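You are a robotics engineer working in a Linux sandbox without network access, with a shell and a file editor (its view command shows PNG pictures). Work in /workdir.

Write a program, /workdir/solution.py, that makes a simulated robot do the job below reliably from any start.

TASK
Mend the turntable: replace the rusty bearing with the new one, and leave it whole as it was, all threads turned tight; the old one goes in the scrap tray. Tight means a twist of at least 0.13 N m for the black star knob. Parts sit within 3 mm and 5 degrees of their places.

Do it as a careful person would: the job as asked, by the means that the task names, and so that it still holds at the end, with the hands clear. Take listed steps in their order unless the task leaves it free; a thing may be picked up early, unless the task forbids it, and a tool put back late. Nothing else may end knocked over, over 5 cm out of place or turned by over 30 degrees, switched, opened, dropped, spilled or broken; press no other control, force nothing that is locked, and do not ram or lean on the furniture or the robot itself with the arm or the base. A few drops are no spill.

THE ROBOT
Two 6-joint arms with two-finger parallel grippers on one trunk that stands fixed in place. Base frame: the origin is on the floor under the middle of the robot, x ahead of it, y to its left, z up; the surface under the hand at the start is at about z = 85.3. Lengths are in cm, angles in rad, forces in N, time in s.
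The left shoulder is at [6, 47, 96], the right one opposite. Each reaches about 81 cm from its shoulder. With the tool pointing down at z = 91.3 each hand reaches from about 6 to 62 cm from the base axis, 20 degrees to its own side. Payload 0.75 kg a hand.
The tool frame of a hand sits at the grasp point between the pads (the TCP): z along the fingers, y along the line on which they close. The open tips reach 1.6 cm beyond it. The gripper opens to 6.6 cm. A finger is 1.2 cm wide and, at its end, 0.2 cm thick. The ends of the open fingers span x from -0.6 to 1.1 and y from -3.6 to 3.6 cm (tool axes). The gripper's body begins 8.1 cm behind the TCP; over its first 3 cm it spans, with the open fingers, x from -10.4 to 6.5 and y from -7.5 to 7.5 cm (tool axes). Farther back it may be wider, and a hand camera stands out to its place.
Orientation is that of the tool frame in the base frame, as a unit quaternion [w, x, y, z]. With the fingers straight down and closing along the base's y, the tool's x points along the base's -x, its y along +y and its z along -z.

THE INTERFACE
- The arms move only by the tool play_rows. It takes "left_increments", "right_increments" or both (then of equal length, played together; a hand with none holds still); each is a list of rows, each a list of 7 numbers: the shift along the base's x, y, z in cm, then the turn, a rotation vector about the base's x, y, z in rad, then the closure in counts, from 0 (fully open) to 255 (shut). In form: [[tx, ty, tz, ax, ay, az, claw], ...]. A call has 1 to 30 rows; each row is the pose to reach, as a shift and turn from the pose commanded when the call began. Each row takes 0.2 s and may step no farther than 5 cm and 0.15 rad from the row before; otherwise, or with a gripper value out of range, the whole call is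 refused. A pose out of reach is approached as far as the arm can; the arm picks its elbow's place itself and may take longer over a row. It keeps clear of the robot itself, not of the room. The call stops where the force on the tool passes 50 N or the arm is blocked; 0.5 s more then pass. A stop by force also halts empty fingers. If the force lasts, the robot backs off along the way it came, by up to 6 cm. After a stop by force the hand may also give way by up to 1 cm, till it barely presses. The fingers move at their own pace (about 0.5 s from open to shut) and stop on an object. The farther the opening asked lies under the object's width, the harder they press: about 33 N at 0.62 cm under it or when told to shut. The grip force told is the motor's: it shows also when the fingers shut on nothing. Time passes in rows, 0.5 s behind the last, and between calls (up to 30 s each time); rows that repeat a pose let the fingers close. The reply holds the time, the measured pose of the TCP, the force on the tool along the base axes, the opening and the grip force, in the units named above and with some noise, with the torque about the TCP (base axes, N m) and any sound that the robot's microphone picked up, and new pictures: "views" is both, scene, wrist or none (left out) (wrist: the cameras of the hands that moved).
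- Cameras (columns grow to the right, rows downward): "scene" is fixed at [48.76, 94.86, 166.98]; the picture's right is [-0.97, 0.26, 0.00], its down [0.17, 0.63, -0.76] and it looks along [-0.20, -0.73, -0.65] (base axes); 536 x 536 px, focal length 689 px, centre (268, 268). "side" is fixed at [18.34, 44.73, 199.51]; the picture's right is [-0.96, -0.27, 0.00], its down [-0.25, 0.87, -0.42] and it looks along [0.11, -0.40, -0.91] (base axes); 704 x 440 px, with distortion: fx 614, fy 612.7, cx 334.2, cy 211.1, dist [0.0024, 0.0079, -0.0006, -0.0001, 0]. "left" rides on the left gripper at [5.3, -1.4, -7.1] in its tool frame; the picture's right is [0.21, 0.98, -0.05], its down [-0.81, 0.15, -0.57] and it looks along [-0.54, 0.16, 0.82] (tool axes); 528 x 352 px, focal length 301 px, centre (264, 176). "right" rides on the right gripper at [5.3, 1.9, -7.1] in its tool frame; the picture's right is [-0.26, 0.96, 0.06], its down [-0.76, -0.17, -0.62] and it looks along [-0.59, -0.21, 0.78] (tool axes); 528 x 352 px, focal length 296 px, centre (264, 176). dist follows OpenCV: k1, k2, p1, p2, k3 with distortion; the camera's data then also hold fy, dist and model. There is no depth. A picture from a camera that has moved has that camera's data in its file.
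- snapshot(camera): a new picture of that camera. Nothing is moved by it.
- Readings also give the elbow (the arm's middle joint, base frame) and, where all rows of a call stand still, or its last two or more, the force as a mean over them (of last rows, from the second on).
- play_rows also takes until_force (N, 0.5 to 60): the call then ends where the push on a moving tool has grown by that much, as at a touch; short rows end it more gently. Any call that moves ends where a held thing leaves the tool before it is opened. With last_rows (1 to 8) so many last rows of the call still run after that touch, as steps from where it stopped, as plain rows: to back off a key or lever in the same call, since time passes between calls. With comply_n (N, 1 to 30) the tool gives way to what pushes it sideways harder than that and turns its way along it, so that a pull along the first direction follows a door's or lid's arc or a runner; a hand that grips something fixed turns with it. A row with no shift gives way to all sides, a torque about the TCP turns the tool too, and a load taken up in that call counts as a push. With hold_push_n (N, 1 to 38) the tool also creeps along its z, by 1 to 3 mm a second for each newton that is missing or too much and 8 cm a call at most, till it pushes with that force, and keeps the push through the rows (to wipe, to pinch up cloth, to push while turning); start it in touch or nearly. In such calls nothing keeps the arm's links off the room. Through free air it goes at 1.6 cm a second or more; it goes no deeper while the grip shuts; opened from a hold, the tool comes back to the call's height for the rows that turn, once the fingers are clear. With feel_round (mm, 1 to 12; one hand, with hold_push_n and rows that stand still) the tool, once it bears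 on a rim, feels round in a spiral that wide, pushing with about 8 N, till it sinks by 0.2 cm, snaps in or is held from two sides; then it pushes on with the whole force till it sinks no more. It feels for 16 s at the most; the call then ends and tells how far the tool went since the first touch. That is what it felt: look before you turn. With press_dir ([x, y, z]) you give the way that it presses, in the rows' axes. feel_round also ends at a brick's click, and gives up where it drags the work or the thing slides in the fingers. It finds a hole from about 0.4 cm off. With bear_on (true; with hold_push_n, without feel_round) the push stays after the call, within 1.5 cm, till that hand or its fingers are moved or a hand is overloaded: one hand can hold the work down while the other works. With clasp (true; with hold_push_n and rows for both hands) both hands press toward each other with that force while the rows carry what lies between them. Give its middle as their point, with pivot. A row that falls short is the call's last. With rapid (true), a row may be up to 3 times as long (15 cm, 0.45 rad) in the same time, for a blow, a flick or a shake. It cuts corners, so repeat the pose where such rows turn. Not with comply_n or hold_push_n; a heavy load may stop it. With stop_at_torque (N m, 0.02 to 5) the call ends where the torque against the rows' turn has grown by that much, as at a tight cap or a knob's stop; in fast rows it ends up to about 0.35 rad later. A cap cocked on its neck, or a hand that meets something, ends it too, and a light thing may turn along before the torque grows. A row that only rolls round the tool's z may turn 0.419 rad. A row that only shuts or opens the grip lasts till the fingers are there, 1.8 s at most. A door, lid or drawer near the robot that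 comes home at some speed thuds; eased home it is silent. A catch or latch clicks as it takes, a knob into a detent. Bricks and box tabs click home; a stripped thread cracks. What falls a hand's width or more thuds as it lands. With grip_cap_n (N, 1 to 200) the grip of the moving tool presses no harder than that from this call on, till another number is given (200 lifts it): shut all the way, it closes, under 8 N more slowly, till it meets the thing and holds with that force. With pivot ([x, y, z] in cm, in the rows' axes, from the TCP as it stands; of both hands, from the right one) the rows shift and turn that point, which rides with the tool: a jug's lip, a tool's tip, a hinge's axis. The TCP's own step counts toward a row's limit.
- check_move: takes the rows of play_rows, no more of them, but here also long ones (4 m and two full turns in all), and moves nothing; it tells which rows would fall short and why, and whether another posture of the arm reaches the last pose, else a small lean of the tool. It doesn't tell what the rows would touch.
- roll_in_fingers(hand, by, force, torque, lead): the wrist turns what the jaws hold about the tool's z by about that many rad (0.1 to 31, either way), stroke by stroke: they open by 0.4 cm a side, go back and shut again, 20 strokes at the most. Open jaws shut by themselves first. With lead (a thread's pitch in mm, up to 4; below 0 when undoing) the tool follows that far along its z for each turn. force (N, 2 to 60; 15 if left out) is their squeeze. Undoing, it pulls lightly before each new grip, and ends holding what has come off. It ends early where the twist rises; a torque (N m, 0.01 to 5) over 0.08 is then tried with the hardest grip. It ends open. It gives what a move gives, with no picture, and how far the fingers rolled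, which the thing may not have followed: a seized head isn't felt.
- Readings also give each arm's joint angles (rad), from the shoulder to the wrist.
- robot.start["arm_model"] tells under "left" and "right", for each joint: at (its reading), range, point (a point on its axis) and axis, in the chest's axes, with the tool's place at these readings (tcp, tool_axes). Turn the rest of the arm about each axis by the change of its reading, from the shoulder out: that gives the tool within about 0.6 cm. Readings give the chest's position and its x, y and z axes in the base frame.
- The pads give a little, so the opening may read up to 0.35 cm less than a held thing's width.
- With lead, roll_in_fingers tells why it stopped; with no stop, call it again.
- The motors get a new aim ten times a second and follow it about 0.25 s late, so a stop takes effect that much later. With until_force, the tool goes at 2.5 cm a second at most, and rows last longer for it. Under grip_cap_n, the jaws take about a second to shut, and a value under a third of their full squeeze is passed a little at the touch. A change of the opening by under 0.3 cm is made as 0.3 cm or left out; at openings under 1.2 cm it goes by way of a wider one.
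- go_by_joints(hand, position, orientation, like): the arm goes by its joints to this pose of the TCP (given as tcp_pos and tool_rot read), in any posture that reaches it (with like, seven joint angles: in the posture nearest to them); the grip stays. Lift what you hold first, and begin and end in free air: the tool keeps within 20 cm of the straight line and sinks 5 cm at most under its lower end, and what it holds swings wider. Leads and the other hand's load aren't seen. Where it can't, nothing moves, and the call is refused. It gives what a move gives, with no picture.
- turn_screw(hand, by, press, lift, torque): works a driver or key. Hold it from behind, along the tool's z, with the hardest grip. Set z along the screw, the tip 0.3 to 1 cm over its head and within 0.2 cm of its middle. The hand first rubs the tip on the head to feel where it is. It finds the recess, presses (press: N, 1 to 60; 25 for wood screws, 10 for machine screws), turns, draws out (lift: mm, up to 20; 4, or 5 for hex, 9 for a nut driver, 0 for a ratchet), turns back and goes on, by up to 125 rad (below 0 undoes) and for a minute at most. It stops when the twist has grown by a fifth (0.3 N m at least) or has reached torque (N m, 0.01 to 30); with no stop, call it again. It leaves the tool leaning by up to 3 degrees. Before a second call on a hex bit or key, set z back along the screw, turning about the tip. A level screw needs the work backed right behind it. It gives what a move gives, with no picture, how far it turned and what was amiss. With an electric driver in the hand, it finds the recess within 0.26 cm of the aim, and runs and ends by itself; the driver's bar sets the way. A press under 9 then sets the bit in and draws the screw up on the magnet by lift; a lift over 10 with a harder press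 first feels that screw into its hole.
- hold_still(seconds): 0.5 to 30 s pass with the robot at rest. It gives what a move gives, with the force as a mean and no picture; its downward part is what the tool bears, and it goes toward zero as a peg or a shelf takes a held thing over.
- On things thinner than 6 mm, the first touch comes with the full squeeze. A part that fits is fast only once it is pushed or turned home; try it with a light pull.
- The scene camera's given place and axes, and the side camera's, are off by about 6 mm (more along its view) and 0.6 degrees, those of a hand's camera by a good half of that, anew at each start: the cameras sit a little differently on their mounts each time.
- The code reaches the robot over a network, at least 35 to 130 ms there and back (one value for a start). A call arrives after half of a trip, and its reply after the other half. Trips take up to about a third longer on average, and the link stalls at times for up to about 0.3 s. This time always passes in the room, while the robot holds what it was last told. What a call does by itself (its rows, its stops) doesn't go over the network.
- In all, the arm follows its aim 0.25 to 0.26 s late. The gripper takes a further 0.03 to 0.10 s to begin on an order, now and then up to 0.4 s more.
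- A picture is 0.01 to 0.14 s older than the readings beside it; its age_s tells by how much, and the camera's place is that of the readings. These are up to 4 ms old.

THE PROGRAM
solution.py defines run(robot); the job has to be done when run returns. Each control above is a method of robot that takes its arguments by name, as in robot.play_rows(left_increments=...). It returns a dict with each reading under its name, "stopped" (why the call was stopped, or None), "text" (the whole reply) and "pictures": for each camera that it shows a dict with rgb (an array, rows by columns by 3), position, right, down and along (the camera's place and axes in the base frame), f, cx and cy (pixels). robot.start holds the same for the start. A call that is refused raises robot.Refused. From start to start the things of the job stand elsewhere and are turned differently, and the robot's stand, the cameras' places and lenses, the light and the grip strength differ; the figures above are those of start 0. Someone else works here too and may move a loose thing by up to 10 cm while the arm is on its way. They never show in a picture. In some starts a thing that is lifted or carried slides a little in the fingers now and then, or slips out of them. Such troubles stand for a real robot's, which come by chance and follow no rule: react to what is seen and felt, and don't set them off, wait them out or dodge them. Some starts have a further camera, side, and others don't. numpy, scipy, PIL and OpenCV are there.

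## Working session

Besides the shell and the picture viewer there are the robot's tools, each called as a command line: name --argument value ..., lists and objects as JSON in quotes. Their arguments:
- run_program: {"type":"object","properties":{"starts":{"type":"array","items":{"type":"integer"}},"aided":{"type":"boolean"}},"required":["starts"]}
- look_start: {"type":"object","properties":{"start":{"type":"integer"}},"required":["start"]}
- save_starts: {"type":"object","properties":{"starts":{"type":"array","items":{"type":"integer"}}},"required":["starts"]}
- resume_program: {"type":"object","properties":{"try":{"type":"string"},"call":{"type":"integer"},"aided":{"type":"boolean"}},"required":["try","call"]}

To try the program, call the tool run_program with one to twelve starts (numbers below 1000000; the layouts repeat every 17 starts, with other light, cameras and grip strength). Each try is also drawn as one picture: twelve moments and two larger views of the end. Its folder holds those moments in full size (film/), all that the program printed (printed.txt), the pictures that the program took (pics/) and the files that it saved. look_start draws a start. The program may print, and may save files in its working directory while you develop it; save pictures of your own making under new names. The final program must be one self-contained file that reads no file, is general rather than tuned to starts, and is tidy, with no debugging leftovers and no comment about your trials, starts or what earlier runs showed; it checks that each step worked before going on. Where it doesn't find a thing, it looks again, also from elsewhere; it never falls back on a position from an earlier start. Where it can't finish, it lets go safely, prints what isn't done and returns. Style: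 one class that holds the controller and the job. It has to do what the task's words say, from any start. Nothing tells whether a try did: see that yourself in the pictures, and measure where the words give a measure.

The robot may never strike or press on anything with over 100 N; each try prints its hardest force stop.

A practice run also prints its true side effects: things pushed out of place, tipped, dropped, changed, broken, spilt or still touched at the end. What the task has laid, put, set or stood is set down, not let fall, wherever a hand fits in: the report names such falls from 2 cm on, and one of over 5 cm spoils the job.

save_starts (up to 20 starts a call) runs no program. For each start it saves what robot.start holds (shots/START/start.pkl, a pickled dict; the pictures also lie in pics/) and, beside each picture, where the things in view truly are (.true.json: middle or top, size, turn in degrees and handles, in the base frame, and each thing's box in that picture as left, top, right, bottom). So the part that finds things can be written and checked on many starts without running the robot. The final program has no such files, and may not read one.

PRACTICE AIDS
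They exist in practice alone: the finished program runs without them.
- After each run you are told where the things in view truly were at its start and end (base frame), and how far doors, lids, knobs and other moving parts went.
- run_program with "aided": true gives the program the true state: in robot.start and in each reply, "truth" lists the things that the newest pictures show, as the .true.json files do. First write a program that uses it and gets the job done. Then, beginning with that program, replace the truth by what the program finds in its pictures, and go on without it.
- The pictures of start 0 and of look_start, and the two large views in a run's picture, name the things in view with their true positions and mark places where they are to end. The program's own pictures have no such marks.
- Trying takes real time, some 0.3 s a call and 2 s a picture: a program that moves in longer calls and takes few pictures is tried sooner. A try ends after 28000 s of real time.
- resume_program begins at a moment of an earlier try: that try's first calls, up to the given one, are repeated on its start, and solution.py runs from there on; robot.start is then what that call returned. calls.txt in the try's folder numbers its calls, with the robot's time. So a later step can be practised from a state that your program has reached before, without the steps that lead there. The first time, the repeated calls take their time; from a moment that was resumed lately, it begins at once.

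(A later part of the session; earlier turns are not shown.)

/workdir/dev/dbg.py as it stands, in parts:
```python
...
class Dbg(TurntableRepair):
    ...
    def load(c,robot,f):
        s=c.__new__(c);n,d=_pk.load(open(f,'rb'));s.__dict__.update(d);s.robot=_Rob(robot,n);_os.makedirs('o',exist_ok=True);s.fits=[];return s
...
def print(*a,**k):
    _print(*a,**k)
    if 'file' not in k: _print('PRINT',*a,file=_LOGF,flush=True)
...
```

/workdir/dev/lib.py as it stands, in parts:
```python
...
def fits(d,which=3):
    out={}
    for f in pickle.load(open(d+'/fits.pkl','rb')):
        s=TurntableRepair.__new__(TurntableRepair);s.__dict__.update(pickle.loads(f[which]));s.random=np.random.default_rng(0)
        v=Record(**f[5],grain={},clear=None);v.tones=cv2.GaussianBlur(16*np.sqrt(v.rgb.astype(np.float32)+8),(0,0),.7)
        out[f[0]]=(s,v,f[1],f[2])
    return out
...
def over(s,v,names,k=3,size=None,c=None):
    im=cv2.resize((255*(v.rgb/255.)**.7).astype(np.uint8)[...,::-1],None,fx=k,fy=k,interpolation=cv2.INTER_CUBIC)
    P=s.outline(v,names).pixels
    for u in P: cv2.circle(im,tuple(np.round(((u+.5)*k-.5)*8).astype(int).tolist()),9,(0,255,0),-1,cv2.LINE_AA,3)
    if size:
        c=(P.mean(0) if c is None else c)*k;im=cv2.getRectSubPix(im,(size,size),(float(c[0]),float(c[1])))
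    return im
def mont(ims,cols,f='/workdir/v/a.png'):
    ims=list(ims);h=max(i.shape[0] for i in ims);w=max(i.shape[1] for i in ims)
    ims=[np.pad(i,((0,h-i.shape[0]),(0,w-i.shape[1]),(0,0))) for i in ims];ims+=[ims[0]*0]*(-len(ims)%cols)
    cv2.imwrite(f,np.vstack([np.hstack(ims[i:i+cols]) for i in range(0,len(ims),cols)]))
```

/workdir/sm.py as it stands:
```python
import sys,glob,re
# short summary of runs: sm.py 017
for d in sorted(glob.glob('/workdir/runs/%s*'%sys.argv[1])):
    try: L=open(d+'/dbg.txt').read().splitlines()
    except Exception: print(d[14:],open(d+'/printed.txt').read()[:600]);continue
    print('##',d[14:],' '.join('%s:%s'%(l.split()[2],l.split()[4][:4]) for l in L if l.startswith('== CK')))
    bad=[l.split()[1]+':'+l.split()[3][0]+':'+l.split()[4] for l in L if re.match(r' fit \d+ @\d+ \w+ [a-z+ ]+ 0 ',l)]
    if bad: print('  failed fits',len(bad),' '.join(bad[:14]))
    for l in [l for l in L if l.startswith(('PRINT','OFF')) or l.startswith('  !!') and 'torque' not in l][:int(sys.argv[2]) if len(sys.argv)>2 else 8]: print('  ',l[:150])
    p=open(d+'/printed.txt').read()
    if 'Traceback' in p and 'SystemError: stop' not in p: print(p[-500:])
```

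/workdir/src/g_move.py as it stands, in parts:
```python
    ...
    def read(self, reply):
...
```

run_program --starts '[1,4,6,13]' --aided true

```text
start 1: the program ran to its end; ended at 717 s after 473 calls; force stops 0; side effects: none; picture: runs/018_start1/film.png
truly, at the start (base frame, cm): turntable base middle [42.5, 11.1, 91.3], turned -86.0 degrees; new bearing middle [36.3, 27.8, 85.8], turned 36.0 degrees; aluminium turntable disc middle [42.5, 11.1, 91.9], turned -86.0 degrees; centring cone middle [42.5, 11.1, 94.1], turned -86.0 degrees; brass collar middle [42.5, 11.1, 95.8], turned -86.0 degrees; black star knob middle [42.5, 11.1, 98.1], turned -163.0 degrees; scrap top [48.3, -13.5, 85.4], turned -100.0 degrees; scrap tray middle [48.3, -13.5, 86.3], turned -100.0 degrees; second bench drawer middle [44.3, -13.4, 71.1], slid to 0.0 (shut 0.0, open 36.0); pen cap middle [68.7, 22.4, 89.5], turned 90.0 degrees
truly, at the end (base frame, cm): turntable base middle [41.0, 10.0, 91.3], turned -43.0 degrees; new bearing middle [36.3, 27.8, 85.8], turned 36.0 degrees; copper earth ring middle [40.9, 35.6, 85.7], turned -62.0 degrees; aluminium turntable disc middle [48.3, 43.9, 86.3], turned -49.0 degrees; centring cone middle [53.4, 34.0, 86.1], turned -59.0 degrees; brass collar middle [54.6, 25.3, 85.7], turned -66.0 degrees; black star knob middle [45.7, 28.7, 86.3], turned -84.0 degrees; rusty bearing middle [37.7, -7.5, 85.8], turned -109.0 degrees; scrap top [48.3, -13.5, 85.4], turned -100.0 degrees; scrap tray middle [48.3, -13.5, 86.3], turned -100.0 degrees; blue leg of the angle gauge middle [65.5, -34.4, 86.2], turned to 0.0 degrees (shut 0.0, open 180.0); angle gauge middle [65.3, -34.3, 86.0], turned -110.0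 degrees; chipping hammer middle [68.3, -46.3, 86.3], turned -24.0 degrees; rusty pry bar middle [67.5, 54.2, 89.6], turned -66.0 degrees; pen cap middle [68.7, 22.4, 89.5], turned 90.0 degrees; loose paper sheet middle [69.8, 46.9, 85.1], its own corners [[55.6, 58.2, 85.1], [63.9, 29.7, 85.1], [84.1, 35.5, 85.1], [75.8, 64.1, 85.2]], 100% lying open
truly, parts that move: second bench drawer slides from 0 (shut) to 360 (open) mm: 0 at the start, 0 to 0 on the way, 0 at the end; first bench drawer slides from 0 (shut) to 360 (open) mm: 0 at the start, 0 to 0 on the way, 0 at the end; blue leg of the angle gauge turns from 0 (shut) to 180 (open) degrees: 0 at the start, 0 to 0 on the way, 0 at the end; third bench drawer slides from 0 (shut) to 360 (open) mm: 48.2 at the start, 48.2 to 48.2 on the way, 48.2 at the end
Trying again, as something is in the way of the fingers.
Trying again, as the scrap tray is nowhere to be seen.
Trying again, as the scrap tray is nowhere to be seen.
Trying again, as the scrap tray is nowhere to be seen.
Trying again, as the scrap tray is nowhere to be seen.
Trying again, as the scrap tray is nowhere to be seen.
Stopped, as the scrap tray is nowhere to be seen. Not done: put the rusty bearing in the scrap tray; put on the new bearing; put on the copper ring; put on the disc; put on the cone; put on the collar; screw the knob tight.

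start 4: the program ran to its end; ended at 783 s after 467 calls; force stops 0; side effects: none; picture: runs/018_start4/film.png
truly, at the start (base frame, cm): turntable base middle [37.8, 13.5, 92.0], turned -92.0 degrees; new bearing middle [33.5, 31.5, 85.7], turned 91.0 degrees; aluminium turntable disc middle [37.8, 13.5, 92.6], turned -92.0 degrees; centring cone middle [37.8, 13.5, 95.1], turned -92.0 degrees; brass collar middle [37.8, 13.5, 97.0], turned -92.0 degrees; black star knob middle [37.8, 13.5, 99.3], turned -92.0 degrees; scrap top [34.4, -3.1, 85.3], turned -79.0 degrees; tacked tee joint middle [38.1, -69.7, 89.2], turned -84.0 degrees; scrap tray middle [34.4, -3.1, 86.2], turned -79.0 degrees; chipping hammer middle [62.0, -48.0, 86.2], turned -4.0 degrees; steel welding plate middle [38.8, -77.5, 86.0], turned -92.0 degrees; pen cap middle [65.0, 22.3, 89.3], turned 85.0 degrees; blue leg of the angle gauge middle [60.3, -32.6, 86.1], turned to 0.0 degrees (shut 0.0, open 180.0); angle gauge middle [60.1, -32.5, 85.9], turned -109.0 degrees
truly, at the end (base frame, cm): turntable base middle [38.1, 11.8, 92.0], turned -106.0 degrees; new bearing middle [33.5, 31.5, 85.7], turned 91.0 degrees; aluminium turntable disc middle [46.2, 43.7, 86.3], turned -49.0 degrees; centring cone middle [54.1, 34.5, 86.1], turned -59.0 degrees; brass collar middle [54.5, 25.8, 85.6], turned -68.0 degrees; black star knob middle [46.1, 29.5, 86.3], turned 97.0 degrees; rusty bearing middle [46.1, -10.6, 85.7], turned -121.0 degrees; scrap top [34.4, -3.1, 85.3], turned -79.0 degrees; blue leg of the angle gauge middle [60.3, -32.6, 86.1], turned to 0.0 degrees (shut 0.0, open 180.0); angle gauge middle [60.1, -32.5, 85.9], turned -109.0 degrees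; chipping hammer middle [62.0, -48.0, 86.2], turned -4.0 degrees; rusty pry bar middle [66.7, 54.0, 89.4], turned -72.0 degrees; pen cap middle [65.0, 22.3, 89.3], turned 85.0 degrees; first bench drawer middle [38.7, 38.3, 70.9], slid to 0.0 (shut 0.0, open 36.0); steel rule middle [60.3, -17.8, 84.9], turned -178.0 degrees; tacked tee joint middle [38.1, -69.7, 89.2], turned -84.0 degrees
truly, parts that move: blue leg of the angle gauge turns from 0 (shut) to 180 (open) degrees: 0 at the start, 0 to 0 on the way, 0 at the end; first bench drawer slides from 0 (shut) to 360 (open) mm: 0 at the start, 0 to 0 on the way, 0 at the end; second bench drawer slides from 0 (shut) to 360 (open) mm: 0 at the start, 0 to 0 on the way, 0 at the end
Trying again, as the scrap tray is nowhere to be seen.
Trying again, as the scrap tray is nowhere to be seen.
Trying again, as the scrap tray is nowhere to be seen.
Trying again, as the scrap tray is nowhere to be seen.
Trying again, as the scrap tray is nowhere to be seen.
Stopped, as the scrap tray is nowhere to be seen. Not done: put the rusty bearing in the scrap tray; put on the new bearing; put on the copper ring; put on the disc; put on the cone; put on the collar; screw the knob tight.

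start 6: the program ran to its end; ended at 635 s after 428 calls; force stops 0; side effects: none; picture: runs/018_start6/film.png
truly, at the start (base frame, cm): turntable base middle [40.5, 10.3, 91.4], turned -91.0 degrees; new bearing middle [33.8, 36.9, 85.5], turned 160.0 degrees; aluminium turntable disc middle [40.5, 10.3, 92.0], turned -91.0 degrees; centring cone middle [40.5, 10.3, 94.4], turned -91.0 degrees; brass collar middle [40.5, 10.3, 96.2], turned -91.0 degrees; black star knob middle [40.5, 10.3, 98.5], turned 79.0 degrees; scrap top [36.6, -15.1, 85.1], turned -63.0 degrees; scrap tray middle [36.6, -15.1, 86.0], turned -63.0 degrees; second bench drawer middle [35.5, -14.2, 70.7], slid to 4.62 (shut 0.0, open 36.0); pen cap middle [67.6, 19.4, 89.0], turned 87.0 degrees
truly, at the end (base frame, cm): turntable base middle [40.4, 10.4, 91.4], turned -91.0 degrees; new bearing middle [33.8, 36.9, 85.5], turned 160.0 degrees; copper earth ring middle [37.6, 28.1, 85.4], turned -75.0 degrees; aluminium turntable disc middle [47.5, 42.5, 86.0], turned -51.0 degrees; centring cone middle [54.0, 32.8, 85.8], turned -61.0 degrees; brass collar middle [54.9, 23.9, 85.4], turned -70.0 degrees; black star knob middle [46.6, 27.4, 86.0], turned -85.0 degrees; rusty bearing middle [49.1, -14.9, 85.5], turned -131.0 degrees; scrap top [36.6, -15.1, 85.1], turned -63.0 degrees; scrap tray middle [36.6, -15.1, 86.0], turned -63.0 degrees; blue leg of the angle gauge middle [63.1, -41.0, 85.9], turned to 0.0 degrees (shut 0.0, open 180.0); angle gauge middle [62.9, -41.2, 85.7], turned -59.0 degrees; steel rule middle [63.0, -26.4, 84.7], turned -168.0 degrees; first bench drawer middle [37.4, 35.2, 70.7], slid to 3.85 (shut 0.0, open 36.0); rusty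 pry bar middle [69.0, 51.1, 89.1], turned -71.0 degrees; pen cap middle [67.6, 19.4, 89.0], turned 87.0 degrees
truly, parts that move: second bench drawer slides from 0 (shut) to 360 (open) mm: 46.2 at the start, 46.2 to 46.2 on the way, 46.2 at the end; first bench drawer slides from 0 (shut) to 360 (open) mm: 38.5 at the start, 38.5 to 38.5 on the way, 38.5 at the end; blue leg of the angle gauge turns from 0 (shut) to 180 (open) degrees: 0 at the start, 0 to 0 on the way, 0 at the end
Trying again, as the scrap tray is nowhere to be seen.
Trying again, as the scrap tray is nowhere to be seen.
Trying again, as the scrap tray is nowhere to be seen.
Trying again, as the scrap tray is nowhere to be seen.
Trying again, as the scrap tray is nowhere to be seen.
Stopped, as the scrap tray is nowhere to be seen. Not done: put the rusty bearing in the scrap tray; put on the new bearing; put on the copper ring; put on the disc; put on the cone; put on the collar; screw the knob tight.

start 13: the program ran to its end; ended at 586 s after 305 calls; force stops 0; side effects: tt worn is still touched; picture: runs/018_start13/film.png
truly, at the start (base frame, cm): turntable base middle [47.9, 14.1, 92.5], turned -93.0 degrees; new bearing middle [41.8, 32.4, 86.2], turned 74.0 degrees; aluminium turntable disc middle [47.9, 14.1, 93.1], turned -93.0 degrees; centring cone middle [47.9, 14.1, 95.7], turned -93.0 degrees; brass collar middle [47.9, 14.1, 97.6], turned -93.0 degrees; black star knob middle [47.9, 14.1, 100.1], turned 126.0 degrees; scrap top [48.8, -14.0, 85.7], turned -110.0 degrees; scrap tray middle [48.8, -14.0, 86.7], turned -110.0 degrees; second bench drawer middle [42.5, -10.2, 71.4], slid to 4.39 (shut 0.0, open 36.0)
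truly, at the end (base frame, cm): turntable base middle [48.1, 13.6, 92.5], turned -94.0 degrees; new bearing middle [41.8, 32.4, 86.2], turned 74.0 degrees; copper earth ring middle [61.5, 29.2, 86.1], turned -73.0 degrees; aluminium turntable disc middle [54.6, 49.4, 86.8], turned -51.0 degrees; centring cone middle [59.0, 37.9, 86.5], turned -63.0 degrees; brass collar middle [48.2, 39.0, 86.1], turned -65.0 degrees; black star knob middle [52.5, 31.4, 86.8], turned -78.0 degrees; rusty bearing middle [54.0, 80.1, 100.9], turned -19.0 degrees; scrap top [48.8, -14.0, 85.7], turned -110.0 degrees; scrap tray middle [48.8, -14.0, 86.7], turned -110.0 degrees; blue leg of the angle gauge middle [63.7, -34.8, 86.6], turned to 0.0 degrees (shut 0.0, open 180.0); angle gauge middle [63.5, -34.9, 86.4], turned -80.0 degrees; steel rule middle [70.2, -20.4, 85.4], turned -164.0 degrees; third bench drawer middle [44.3, -59.8, 71.4], slid to 0.0 (shut 0.0, open 36.0); loose paper sheet middle [79.1, 46.5, 85.4], its own corners [[66.3, 59.4, 85.4], [71.3, 30.2, 85.4], [92.0, 33.7, 85.4], [87.0, 62.9, 85.5]], 100% lying open
truly, parts that move: second bench drawer slides from 0 (shut) to 360 (open) mm: 43.9 at the start, 43.9 to 43.9 on the way, 43.9 at the end; blue leg of the angle gauge turns from 0 (shut) to 180 (open) degrees: 0 at the start, 0 to 0 on the way, 0 at the end; first bench drawer slides from 0 (shut) to 360 (open) mm: 0 at the start, 0 to 0 on the way, 0 at the end; third bench drawer slides from 0 (shut) to 360 (open) mm: 0 at the start, 0 to 0 on the way, 0 at the end
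Trying again, as the disc is not where it was.
Trying again, as the disc is not where it was.
Trying again, as a move was refused: row 1 steps farther than a row can; nothing moved.
Trying again, as the rusty bearing did not come down on a level place.
Trying again, as the rusty bearing did not come down on a level place.
Trying again, as the rusty bearing did not come down on a level place.
Trying again, as the rusty bearing did not come down on a level place.
Stopped, as the rusty bearing did not come down on a level place. Not done: put the rusty bearing in the scrap tray; put on the new bearing; put on the copper ring; put on the disc; put on the cone; put on the collar; screw the knob tight.
The left hand could not be taken clear, as a move was refused: row 7 steps farther than a row can; nothing moved.
```

```bash
cd /workdir; python3 sm.py 018
```

```text
## 018_start1 0:base 15:new 31:knob 129:coll 149:cone 167:disc 190:copp 213:rust
  failed fits 3 22:s:new 68:l:rusty 119:r:rusty
   OFF71 left [ 0.07 -0.    0.83] [ 0.7   0.46  1.1   0.2   1.46 -1.15]
   PRINT Trying again, as something is in the way of the fingers.
   OFF297 right [-0.12  0.3  -0.84] [ 0.73 -0.17  1.61 -0.05  1.66 -0.01]
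   PRINT Trying again, as the scrap tray is nowhere to be seen.
   PRINT Trying again, as the scrap tray is nowhere to be seen.
   PRINT Trying again, as the scrap tray is nowhere to be seen.
   PRINT Trying again, as the scrap tray is nowhere to be seen.
   PRINT Trying again, as the scrap tray is nowhere to be seen.
## 018_start13 0:base 15:new 31:knob 148:coll 168:cone 189:disc 216:copp 238:rust
  failed fits 12 61:l:disc 62:l:disc 63:l:disc 64:l:disc 65:l:disc 79:r:rusty 84:r:rusty 93:r:rusty 106:r:rusty 109:l:rusty 112:r:rusty 113:r:rusty
   OFF33 left [-0.17  0.06  0.91] [ 0.61  0.39  1.06  0.15  1.39 -0.32]
   OFF153 left [-0.06  0.03 -0.7 ] [ 0.64  0.34  1.43  0.04  0.99 -0.  ]
   OFF154 left [-0.04 -0.03 -0.79] [ 0.64  0.33  1.43  0.05  0.98 -0.01]
   PRINT Trying again, as the disc is not where it was.
   PRINT Trying again, as the disc is not where it was.
     !! 272 play_rows None ["left hand out of reach, approached as far as the arm can: row 4 (row 4: the arm can't take that pose from this posture; shor
     !! 273 play_rows None ["left hand out of reach, approached as far as the arm can: row 11 (row 11: the arm can't take that pose from this posture; sh
   PRINT Trying again, as a move was refused: row 1 steps farther than a row can; nothing moved.
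## 018_start4 0:base 15:new 31:knob 148:coll 165:cone 182:disc 203:copp 223:rust
  failed fits 2 63:l:disc 105:r:rusty
   OFF291 right [ 0.08  0.2  -0.76] [ 0.69 -0.18  1.6   0.02  1.72 -0.01]
   PRINT Trying again, as the scrap tray is nowhere to be seen.
   PRINT Trying again, as the scrap tray is nowhere to be seen.
   PRINT Trying again, as the scrap tray is nowhere to be seen.
   PRINT Trying again, as the scrap tray is nowhere to be seen.
   PRINT Trying again, as the scrap tray is nowhere to be seen.
   PRINT Stopped, as the scrap tray is nowhere to be seen. Not done: put the rusty bearing in the scrap tray; put on the new bearing; put on the copper r
## 018_start6 0:base 15:new 31:knob 98:coll 115:cone 134:disc 157:copp 186:rust
  failed fits 3 77:r:copper 85:l:rusty 120:r:rusty
   OFF33 left [-0.04  0.13  0.74] [ 0.71  0.44  1.03  0.24  1.59 -1.  ]
   PRINT Trying again, as the scrap tray is nowhere to be seen.
   PRINT Trying again, as the scrap tray is nowhere to be seen.
   PRINT Trying again, as the scrap tray is nowhere to be seen.
   PRINT Trying again, as the scrap tray is nowhere to be seen.
   PRINT Trying again, as the scrap tray is nowhere to be seen.
   PRINT Stopped, as the scrap tray is nowhere to be seen. Not done: put the rusty bearing in the scrap tray; put on the new bearing; put on the copper r
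```

```bash
cd /workdir && echo S1; grep "^T\|^OFF\|PRINT" runs/018_start1/dbg.txt | grep -v "collar\|cone\|disc\|copper\|tray" | cut -c1-135 | awk 'NR<=4|| NR%2==0' | head -42; echo S4; grep "^T" runs/018_start4/dbg.txt | grep "knob\|rusty" | cut -c1-135 | awk 'NR<=3|| NR%4==0' | head -22; echo S13;  grep -v "^ fit" runs/018_start13/dbg.txt | sed -n '/CK 238/,$p' | cut -c1-330 | head -28
```

```text
S1
T44 knob z 12.59 L 0.2 1 [-0.1  -0.02 -0.02] [ 0. -0.] 96.8 0 [42.5 11.1 85. ] -86.0 tw -0.01 lag 0.001 w 3.13 -44.0
T49 knob z 12.56 L 0.2 1 [ 0.02 -0.03 -0.06] [ 3. -2.] 96.9 0 [42.5 11.1 85. ] -86.0 tw -0.02 lag 0.002 w 3.13 76.0
T53 knob z 12.61 L 0.2 1 [ 0.07 -0.09 -0.05] [-7. -1.] 96.9 0 [42.5 11.1 85. ] -86.0 tw -0.08 lag 0.007 w 3.15 -165.0
T57 knob z 12.69 L 0.2 1 [-0.01 -0.05 -0.02] [6. 0.] 96.9 0 [42.5 11.2 85. ] -86.0 tw -0.03 lag -0.001 w 3.13 -44.0
T67 knob z 12.74 L 0.2 1 [ 0.01 -0.05 -0.05] [-3. -2.] 97.0 0 [42.5 11.1 85. ] -86.0 tw -0.04 lag 0.002 w 3.13 -164.0
PRINT Trying again, as something is in the way of the fingers.
T80 knob z 12.83 L 0.2 1 [ 0.01 -0.02 -0.5 ] [2. 3.] 97.1 0 [42.5 11.1 85. ] -86.0 tw 0.02 lag -0.006 w 3.13 -44.0
T86 knob z 12.86 L 0.2 1 [ 0.04 -0.06 -0.02] [-2. -3.] 97.1 0 [42.5 11.1 85. ] -86.0 tw -0.04 lag 0.009 w 3.13 75.0
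T88 knob z 12.87 L 0.2 1 [ 0.01 -0.02  0.01] [ 2. -2.] 97.1 0 [42.5 11.1 85. ] -86.0 tw -0.03 lag -0.002 w 3.13 75.0
T93 knob z 12.86 L 0.2 1 [ 0.   -0.02 -0.5 ] [5. 0.] 97.1 0 [42.5 11.1 85. ] -86.0 tw 0.08 lag -0.003 w 3.13 -165.0
T99 knob z 12.90 L 0.2 1 [ 0.06 -0.06 -0.07] [-3. -1.] 97.2 0 [42.6 11.1 85. ] -86.0 tw -0.05 lag 0.006 w 3.13 -45.0
T101 knob z 12.90 L 0.2 1 [-0.01 -0.01 -0.  ] [-10.  -1.] 97.2 0 [42.6 11.1 85. ] -86.0 tw -0.04 lag 0.005 w 3.15 -45.0
T110 knob z 12.97 L 0.2 1 [-0.05 -0.02 -0.5 ] [-0. -1.] 97.2 0 [42.5 11.2 85. ] -86.0 tw 0.04 lag -0.003 w 3.13 75.0
T115 knob z 13.02 L 0.2 1 [-0.13  0.1  -0.05] [10.  2.] 97.3 0 [42.5 11.2 85. ] -86.0 tw 0.06 lag -0.002 w 3.13 -164.0
T117 knob z 13.03 L 0.2 1 [-0.01  0.    0.01] [16.  1.] 97.3 0 [42.5 11.2 85. ] -86.0 tw 0.05 lag -0.005 w 3.15 -164.0
T122 knob z 13.61 L 0.2 1 [-0.01  0.01  0.01] [16. -6.] 97.8 1 [42.5 11.2 85. ] -86.0 tw 0.03 lag -0.003 w 3.13 -44.0
T127 knob z 0.16 L 0.2 1 [-0.04  0.    0.  ] [-22.  -1.] 85.0 2 [42.5 11.2 85. ] -86.0 tw 0.00 lag -0.007 w 3.13 -84.0
T225 rusty  z 3.27 L 4.0 3 [-0.15 -0.02 -0.45] [11.  4.] 88.0 0 [42.3 11.3 85. ] -86.0
T229 rusty  z 3.90 L 8.2 3 [-0.08 -0.1  -0.3 ] [-1. 10.] 88.7 1 [42.1 11.3 85. ] -85.0
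T233 rusty  z 4.76 L 10.2 3 [ 0.03 -0.14 -0.27] [-5.  6.] 89.4 1 [42.  11.2 85. ] -79.0
T237 rusty  z 5.62 L 10.2 3 [ 0.04 -0.21 -0.22] [-6.  2.] 90.3 1 [41.9 11.  85. ] -77.0
T241 rusty  z 6.45 L 10.2 3 [ 0.01 -0.24 -0.28] [-6.  1.] 91.1 1 [41.8 10.9 85. ] -72.0
T245 rusty  z 7.41 L 10.2 3 [ 0.04 -0.3  -0.19] [-5.  2.] 91.9 1 [41.6 10.7 85. ] -71.0
T249 rusty  z 8.29 L 10.2 3 [ 0.03 -0.23 -0.23] [-9.  4.] 92.8 1 [41.5 10.6 85. ] -68.0
T253 rusty  z 9.17 L 10.2 3 [ 0.03 -0.21 -0.24] [-4.  2.] 93.6 1 [41.4 10.5 85. ] -63.0
T257 rusty  z 10.03 L 10.2 3 [ 0.03 -0.29 -0.25] [-5.  4.] 94.4 1 [41.2 10.3 85. ] -53.0
T261 rusty  z 10.90 L 10.2 3 [ 0.04 -0.31 -0.24] [-3. -0.] 95.2 0 [41.  10.1 85. ] -51.0
T265 rusty  z 13.43 L 8.1 3 [ 0.32 -0.    1.32] [-36.  -1.] 97.5 3 [41. 10. 85.] -43.0
T273 rusty  z -0.27 L 1.1 1 [-0.05 -0.17  0.45] [-2. -1.] 85.0 2 [41. 10. 85.] -43.0
OFF297 right [-0.12  0.3  -0.84] [ 0.73 -0.17  1.61 -0.05  1.66 -0.01]
T469 rusty  z 0.09 L 1.1 1 [0.35 0.01 0.79] [-12.   3.] 85.0 0 [41. 10. 85.] -43.0
S4
T38 knob z 12.38 L 0.2 1 [-0.03 -0.03 -0.  ] [-7. -2.] 97.9 0 [37.8 13.5 84.9] -92.0 tw -0.16 lag 0.016 w 3.53 13.0
T43 knob z 12.43 L 0.2 1 [-0.05  0.06  0.  ] [5. 2.] 98.0 0 [37.7 13.6 84.9] -92.0 tw 0.07 lag -0.007 w 3.56 134.0
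T47 knob z 12.49 L 0.2 1 [-0.01 -0.    0.02] [3. 1.] 98.0 0 [37.7 13.6 84.9] -92.0 tw 0.06 lag -0.007 w 3.56 -105.0
T51 knob z 12.50 L 0.2 1 [ 0.01 -0.01 -0.01] [-5. -3.] 98.1 0 [37.8 13.5 84.9] -92.0 tw -0.17 lag 0.020 w 3.56 13.0
T69 knob z 12.71 L 0.2 1 [0.06 0.   0.02] [-1.  2.] 98.2 0 [37.8 13.5 84.9] -92.0 tw -0.07 lag 0.013 w 3.56 133.0
T86 knob z 12.87 L 0.2 1 [-0.01  0.04  0.  ] [-2.  0.] 98.4 0 [37.7 13.6 84.9] -92.0 tw -0.03 lag 0.007 w 3.56 -107.0
T93 knob z 12.92 L 0.2 1 [-0.    0.   -0.49] [-4. -2.] 98.5 0 [37.7 13.5 84.9] -92.0 tw 0.05 lag -0.002 w 3.53 13.0
T102 knob z 12.93 L 0.2 1 [0.02 0.   0.01] [-8. -4.] 98.5 0 [37.7 13.5 84.9] -92.0 tw -0.03 lag 0.003 w 3.56 132.0
T114 knob z 13.03 L 0.2 1 [ 0.03 -0.    0.  ] [-3.  3.] 98.6 0 [37.7 13.5 84.9] -92.0 tw -0.04 lag 0.000 w 3.53 14.0
T122 knob z 13.09 L 0.2 1 [-0.02 -0.01 -0.48] [6. 8.] 98.6 0 [37.7 13.5 84.9] -92.0 tw 0.11 lag -0.006 w 3.56 134.0
T129 knob z 13.13 L 0.2 1 [ 0.   -0.01  0.01] [2. 3.] 98.7 0 [37.7 13.5 84.9] -92.0 tw 0.07 lag -0.008 w 3.56 -106.0
T140 knob z 13.19 L 0.2 1 [ 0.01 -0.02 -0.01] [-1. -2.] 98.7 0 [37.7 13.5 84.9] -92.0 tw 0.02 lag -0.002 w 3.56 134.0
T229 rusty  z 3.08 L 1.6 1 [-0.1   0.02 -0.56] [16.  0.] 88.0 1 [37.7 13.6 84.9] -92.0
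T237 rusty  z 4.24 L 10.8 3 [ 0.07 -0.02 -0.27] [7. 1.] 89.4 0 [37.7 13.6 84.9] -95.0
T245 rusty  z 6.63 L 14.1 3 [ 0.29 -0.11 -0.02] [-6.  3.] 91.8 1 [38.  13.1 84.9] -98.0
T253 rusty  z 9.34 L 14.5 3 [ 0.28 -0.34  0.01] [-6.  4.] 94.7 1 [37.9 12.3 84.9] -104.0
T261 rusty  z 13.41 L 11.6 3 [ 0.61 -0.01  1.51] [-43.   0.] 99.0 2 [38.1 11.8 84.9] -106.0
T463 rusty  z -0.03 L 1.6 1 [0.19 0.17 0.67] [-16.  -5.] 84.9 3 [38.1 11.8 84.9] -106.0
S13
== CK 238 scrap rusty bearing t 427.5
T244 rusty  z 2.97 L 1.7 1 [-0.06  0.01 -0.61] [12.  0.] 88.6 1 [47.9 14.1 85.4] -93.0
T245 rusty  z 3.39 L 4.5 3 [-0.05 -0.03 -0.29] [-1.  3.] 89.0 0 [47.9 14.1 85.4] -93.0
T248 rusty  z 2.97 L 5.9 3 [-0.03 -0.01 -0.38] [3. 2.] 89.3 2 [47.8 14.2 85.4] -92.0
T249 rusty  z 3.65 L 7.7 3 [ 0.15 -0.01 -0.02] [-8.  2.] 90.0 2 [47.9 14.1 85.4] -91.0
T252 rusty  z 5.27 L 7.8 3 [0.06 0.07 0.13] [-10.   1.] 91.0 1 [48.  14.  85.4] -92.0
T253 rusty  z 5.98 L 7.2 3 [0.07 0.03 0.01] [-9. -2.] 91.8 1 [48.  14.  85.4] -92.0
T256 rusty  z 6.73 L 7.1 3 [ 0.05 -0.01  0.04] [-9.  2.] 92.5 2 [48.  13.9 85.4] -92.0
T257 rusty  z 7.40 L 6.9 3 [ 0.12 -0.02 -0.03] [-8. -1.] 93.2 2 [48.  13.9 85.4] -92.0
T260 rusty  z 8.18 L 7.1 3 [0.09 0.04 0.03] [-9.  2.] 94.0 1 [48.1 13.8 85.4] -93.0
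T261 rusty  z 8.87 L 6.9 3 [ 0.11  0.01 -0.  ] [-7.  4.] 94.8 1 [48.1 13.8 85.4] -93.0
T264 rusty  z 9.57 L 6.9 3 [0.17 0.02 0.  ] [-7.  1.] 95.6 2 [48.1 13.7 85.4] -94.0
T265 rusty  z 10.30 L 7.0 3 [ 0.05 -0.    0.04] [-8.  2.] 96.3 1 [48.  13.8 85.4] -94.0
T268 rusty  z 10.98 L 6.8 3 [ 0.05  0.01 -0.05] [-8. -2.] 97.0 2 [48.  13.7 85.4] -94.0
T269 rusty  z 12.57 L 7.0 3 [ 0.3  -0.05  0.95] [-30.  -5.] 98.6 3 [48.1 13.7 85.4] -94.0
  !! 272 play_rows None ["left hand out of reach, approached as far as the arm can: row 4 (row 4: the arm can't take that pose from this posture; short by 0.6 cm and 0.105 rad)"]
T272 rusty  z 12.61 L 2.5 1 [ 0.38  0.04 -0.41] [161.   7.] 98.9 15 [48.1 13.7 85.4] -94.0
  !! 273 play_rows None ["left hand out of reach, approached as far as the arm can: row 11 (row 11: the arm can't take that pose from this posture; short by 0.6 cm and 0.087 rad)"]
T273 rusty  z 12.79 L 4.7 3 [ 0.44 -0.13 -0.51] [140.  -6.] 99.0 16 [48.1 13.7 85.4] -94.0
PRINT Trying again, as a move was refused: row 1 steps farther than a row can; nothing moved.
 spot rusty bearing [40.5  -7.25 85.47]
  !! 277 play_rows None ["left hand out of reach, approached as far as the arm can: row 1 (row 1: the arm can't take that pose from this posture; short by 2.5 cm and 0.122 rad)"]
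OFF277 left [-6.36 21.14 10.07] [ 0.66  0.08  1.98 -1.34  0.02  1.37]
OFF280 left [-5.65 21.49 13.68] [ 0.67  0.12  1.91 -0.52  0.1   0.52]
PRINT Trying again, as the rusty bearing did not come down on a level place.
 spot rusty bearing [37.25  1.5  85.47]
OFF282 left [-4.1  22.18 10.95] [ 0.52 -0.15  2.17  0.28  0.16 -0.34]
OFF285 left [-3.73 22.13 11.41] [ 0.54 -0.08  2.23  0.85  0.01 -0.9 ]
```

```bash
cd /workdir && grep "@27[01] " runs/018_start13/dbg.txt | cut -c1-140; sed -n '/CK 189/,/CK 216/p' runs/018_start13/dbg.txt | grep -v "^T" | cut -c1-140; python3 - <<'E'
exec(open('dev/lib.py').read())
C=pickle.load(open('runs/018_start13/calls.pkl','rb'))
for n in (272,273,277): print([l for l in C[n-1][3]['text'].splitlines() if not l.startswith(('left_','right','chest','clock'))],C[n-1][3]['left_joint angles'])
print(pickle.load(open('shots/0/start.pkl','rb'))['arm_model']['left']['range'])
F=fits('runs/018_start13',4)
mont([over(F[i][0],F[i][1],[F[i][2][-1]],k,540) for i,k in ((61,1.2),(65,1.2),(66,1.2),(110,2),(112,4),(80,4))],3)
E
```

```text
 fit 103 @270 left base None [48.34 13.74 85.47] d [0. 0. 0.] tilt 0.0 T [48.1 13.7 85.4] 0 age 0
 fit 104 @270 left rusty  0.815 [48.55 13.53 98.78] d [ 0.    0.   -0.04] tilt 1.1 T [48.2 13.5 98.6] 3 age 0
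 fit 105 @271 right base 0.977 [48.42 13.63 85.47] d [ 0.07 -0.11 -0.  ] tilt 0.0 T [48.1 13.7 85.4] 0 age 0
 fit 106 @271 right rusty  0 [48.55 13.53 98.78] d [0. 0. 0.] tilt 1.1 T [48.2 13.5 98.6] 3 age 0
 fit 107 @271 right rusty  0.527 [48.48 13.59 97.81] d [-0.08  0.07 -0.97] tilt 21.3 T [48.2 13.5 98.6] 3 age 0
== CK 189 take_off disc t 350.2
 fit 57 @191 left stack 0.925 [48.13 14.18 90.34] d [-0.03  0.05 -0.  ] tilt 0.0
 fit 58 @191 left disc 0.876 [48.22 14.15 91.87] d [ 0.09 -0.03  0.03] tilt 0.0 T [47.9 14.1 91.8] 0 age 0
 fit 59 @192 right stack 0.903 [48.21 14.14 90.34] d [-0.01 -0.02  0.  ] tilt 0.0
 fit 60 @192 right disc 0.859 [48.2  14.13 91.84] d [-0.01 -0.   -0.03] tilt 0.0 T [47.9 14.1 91.8] 0 age 0
 spot disc [54.75 49.5  85.45]
 fit 61 @207 left disc 0 [54.79 49.58 89.85] d [0. 0. 0.] tilt 0.4 T [54.4 49.7 89.7] 0 age 0
 fit 62 @207 left disc 0 [54.79 49.58 89.85] d [0. 0. 0.] tilt 0.4 T [54.4 49.7 89.7] 0 age 0
PRINT Trying again, as the disc is not where it was.
 spot disc [54.75 49.5  85.45]
 fit 63 @209 left disc 0 [54.66 49.5  89.49] d [0. 0. 0.] tilt 0.2 T [54.3 49.6 89.4] 0 age 0
 fit 64 @209 left disc 0 [54.66 49.5  89.49] d [0. 0. 0.] tilt 0.2 T [54.3 49.6 89.4] 0 age 0
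PRINT Trying again, as the disc is not where it was.
 spot disc [54.75 49.5  85.45]
 fit 65 @211 left disc 0 [54.89 49.52 89.46] d [0. 0. 0.] tilt 0.1 T [54.5 49.6 89.3] 0 age 0
 fit 66 @211 left disc 0.508 [54.88 49.56 89.38] d [-0.    0.04 -0.08] tilt 0.2 T [54.5 49.6 89.3] 0 age 0
== CK 216 take_off copper ring t 391.4
["left hand out of reach, approached as far as the arm can: row 4 (row 4: the arm can't take that pose from this posture; short by 0.6 cm and 0.105 rad)", "left joints allow a turn about the tool's z of: [4.363, -2.967]"] [0.654, 0.086, 0.0, 1.97, -0.351, 0.044, 0.396]
["left hand out of reach, approached as far as the arm can: row 11 (row 11: the arm can't take that pose from this posture; short by 0.6 cm and 0.087 rad)", "left joints allow a turn about the tool's z of: [6.109, -3.316]"] [0.656, 0.084, 0.0, 1.981, -1.33, 0.019, 1.36]
["left hand out of reach, approached as far as the arm can: row 1 (row 1: the arm can't take that pose from this posture; short by 2.5 cm and 0.122 rad)", "left joints allow a turn about the tool's z of: [6.109, -3.142]"] [0.656, 0.084, 0.0, 1.981, -1.33, 0.019, 1.36]
[[-3.05433, 3.05433], [-1.81514, 1.22173], [0.0, 0.0], [0.03491, 3.10669], [-3.05433, 3.05433], [-1.8326, 2.19911], [-3.05433, 3.05433]]
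```

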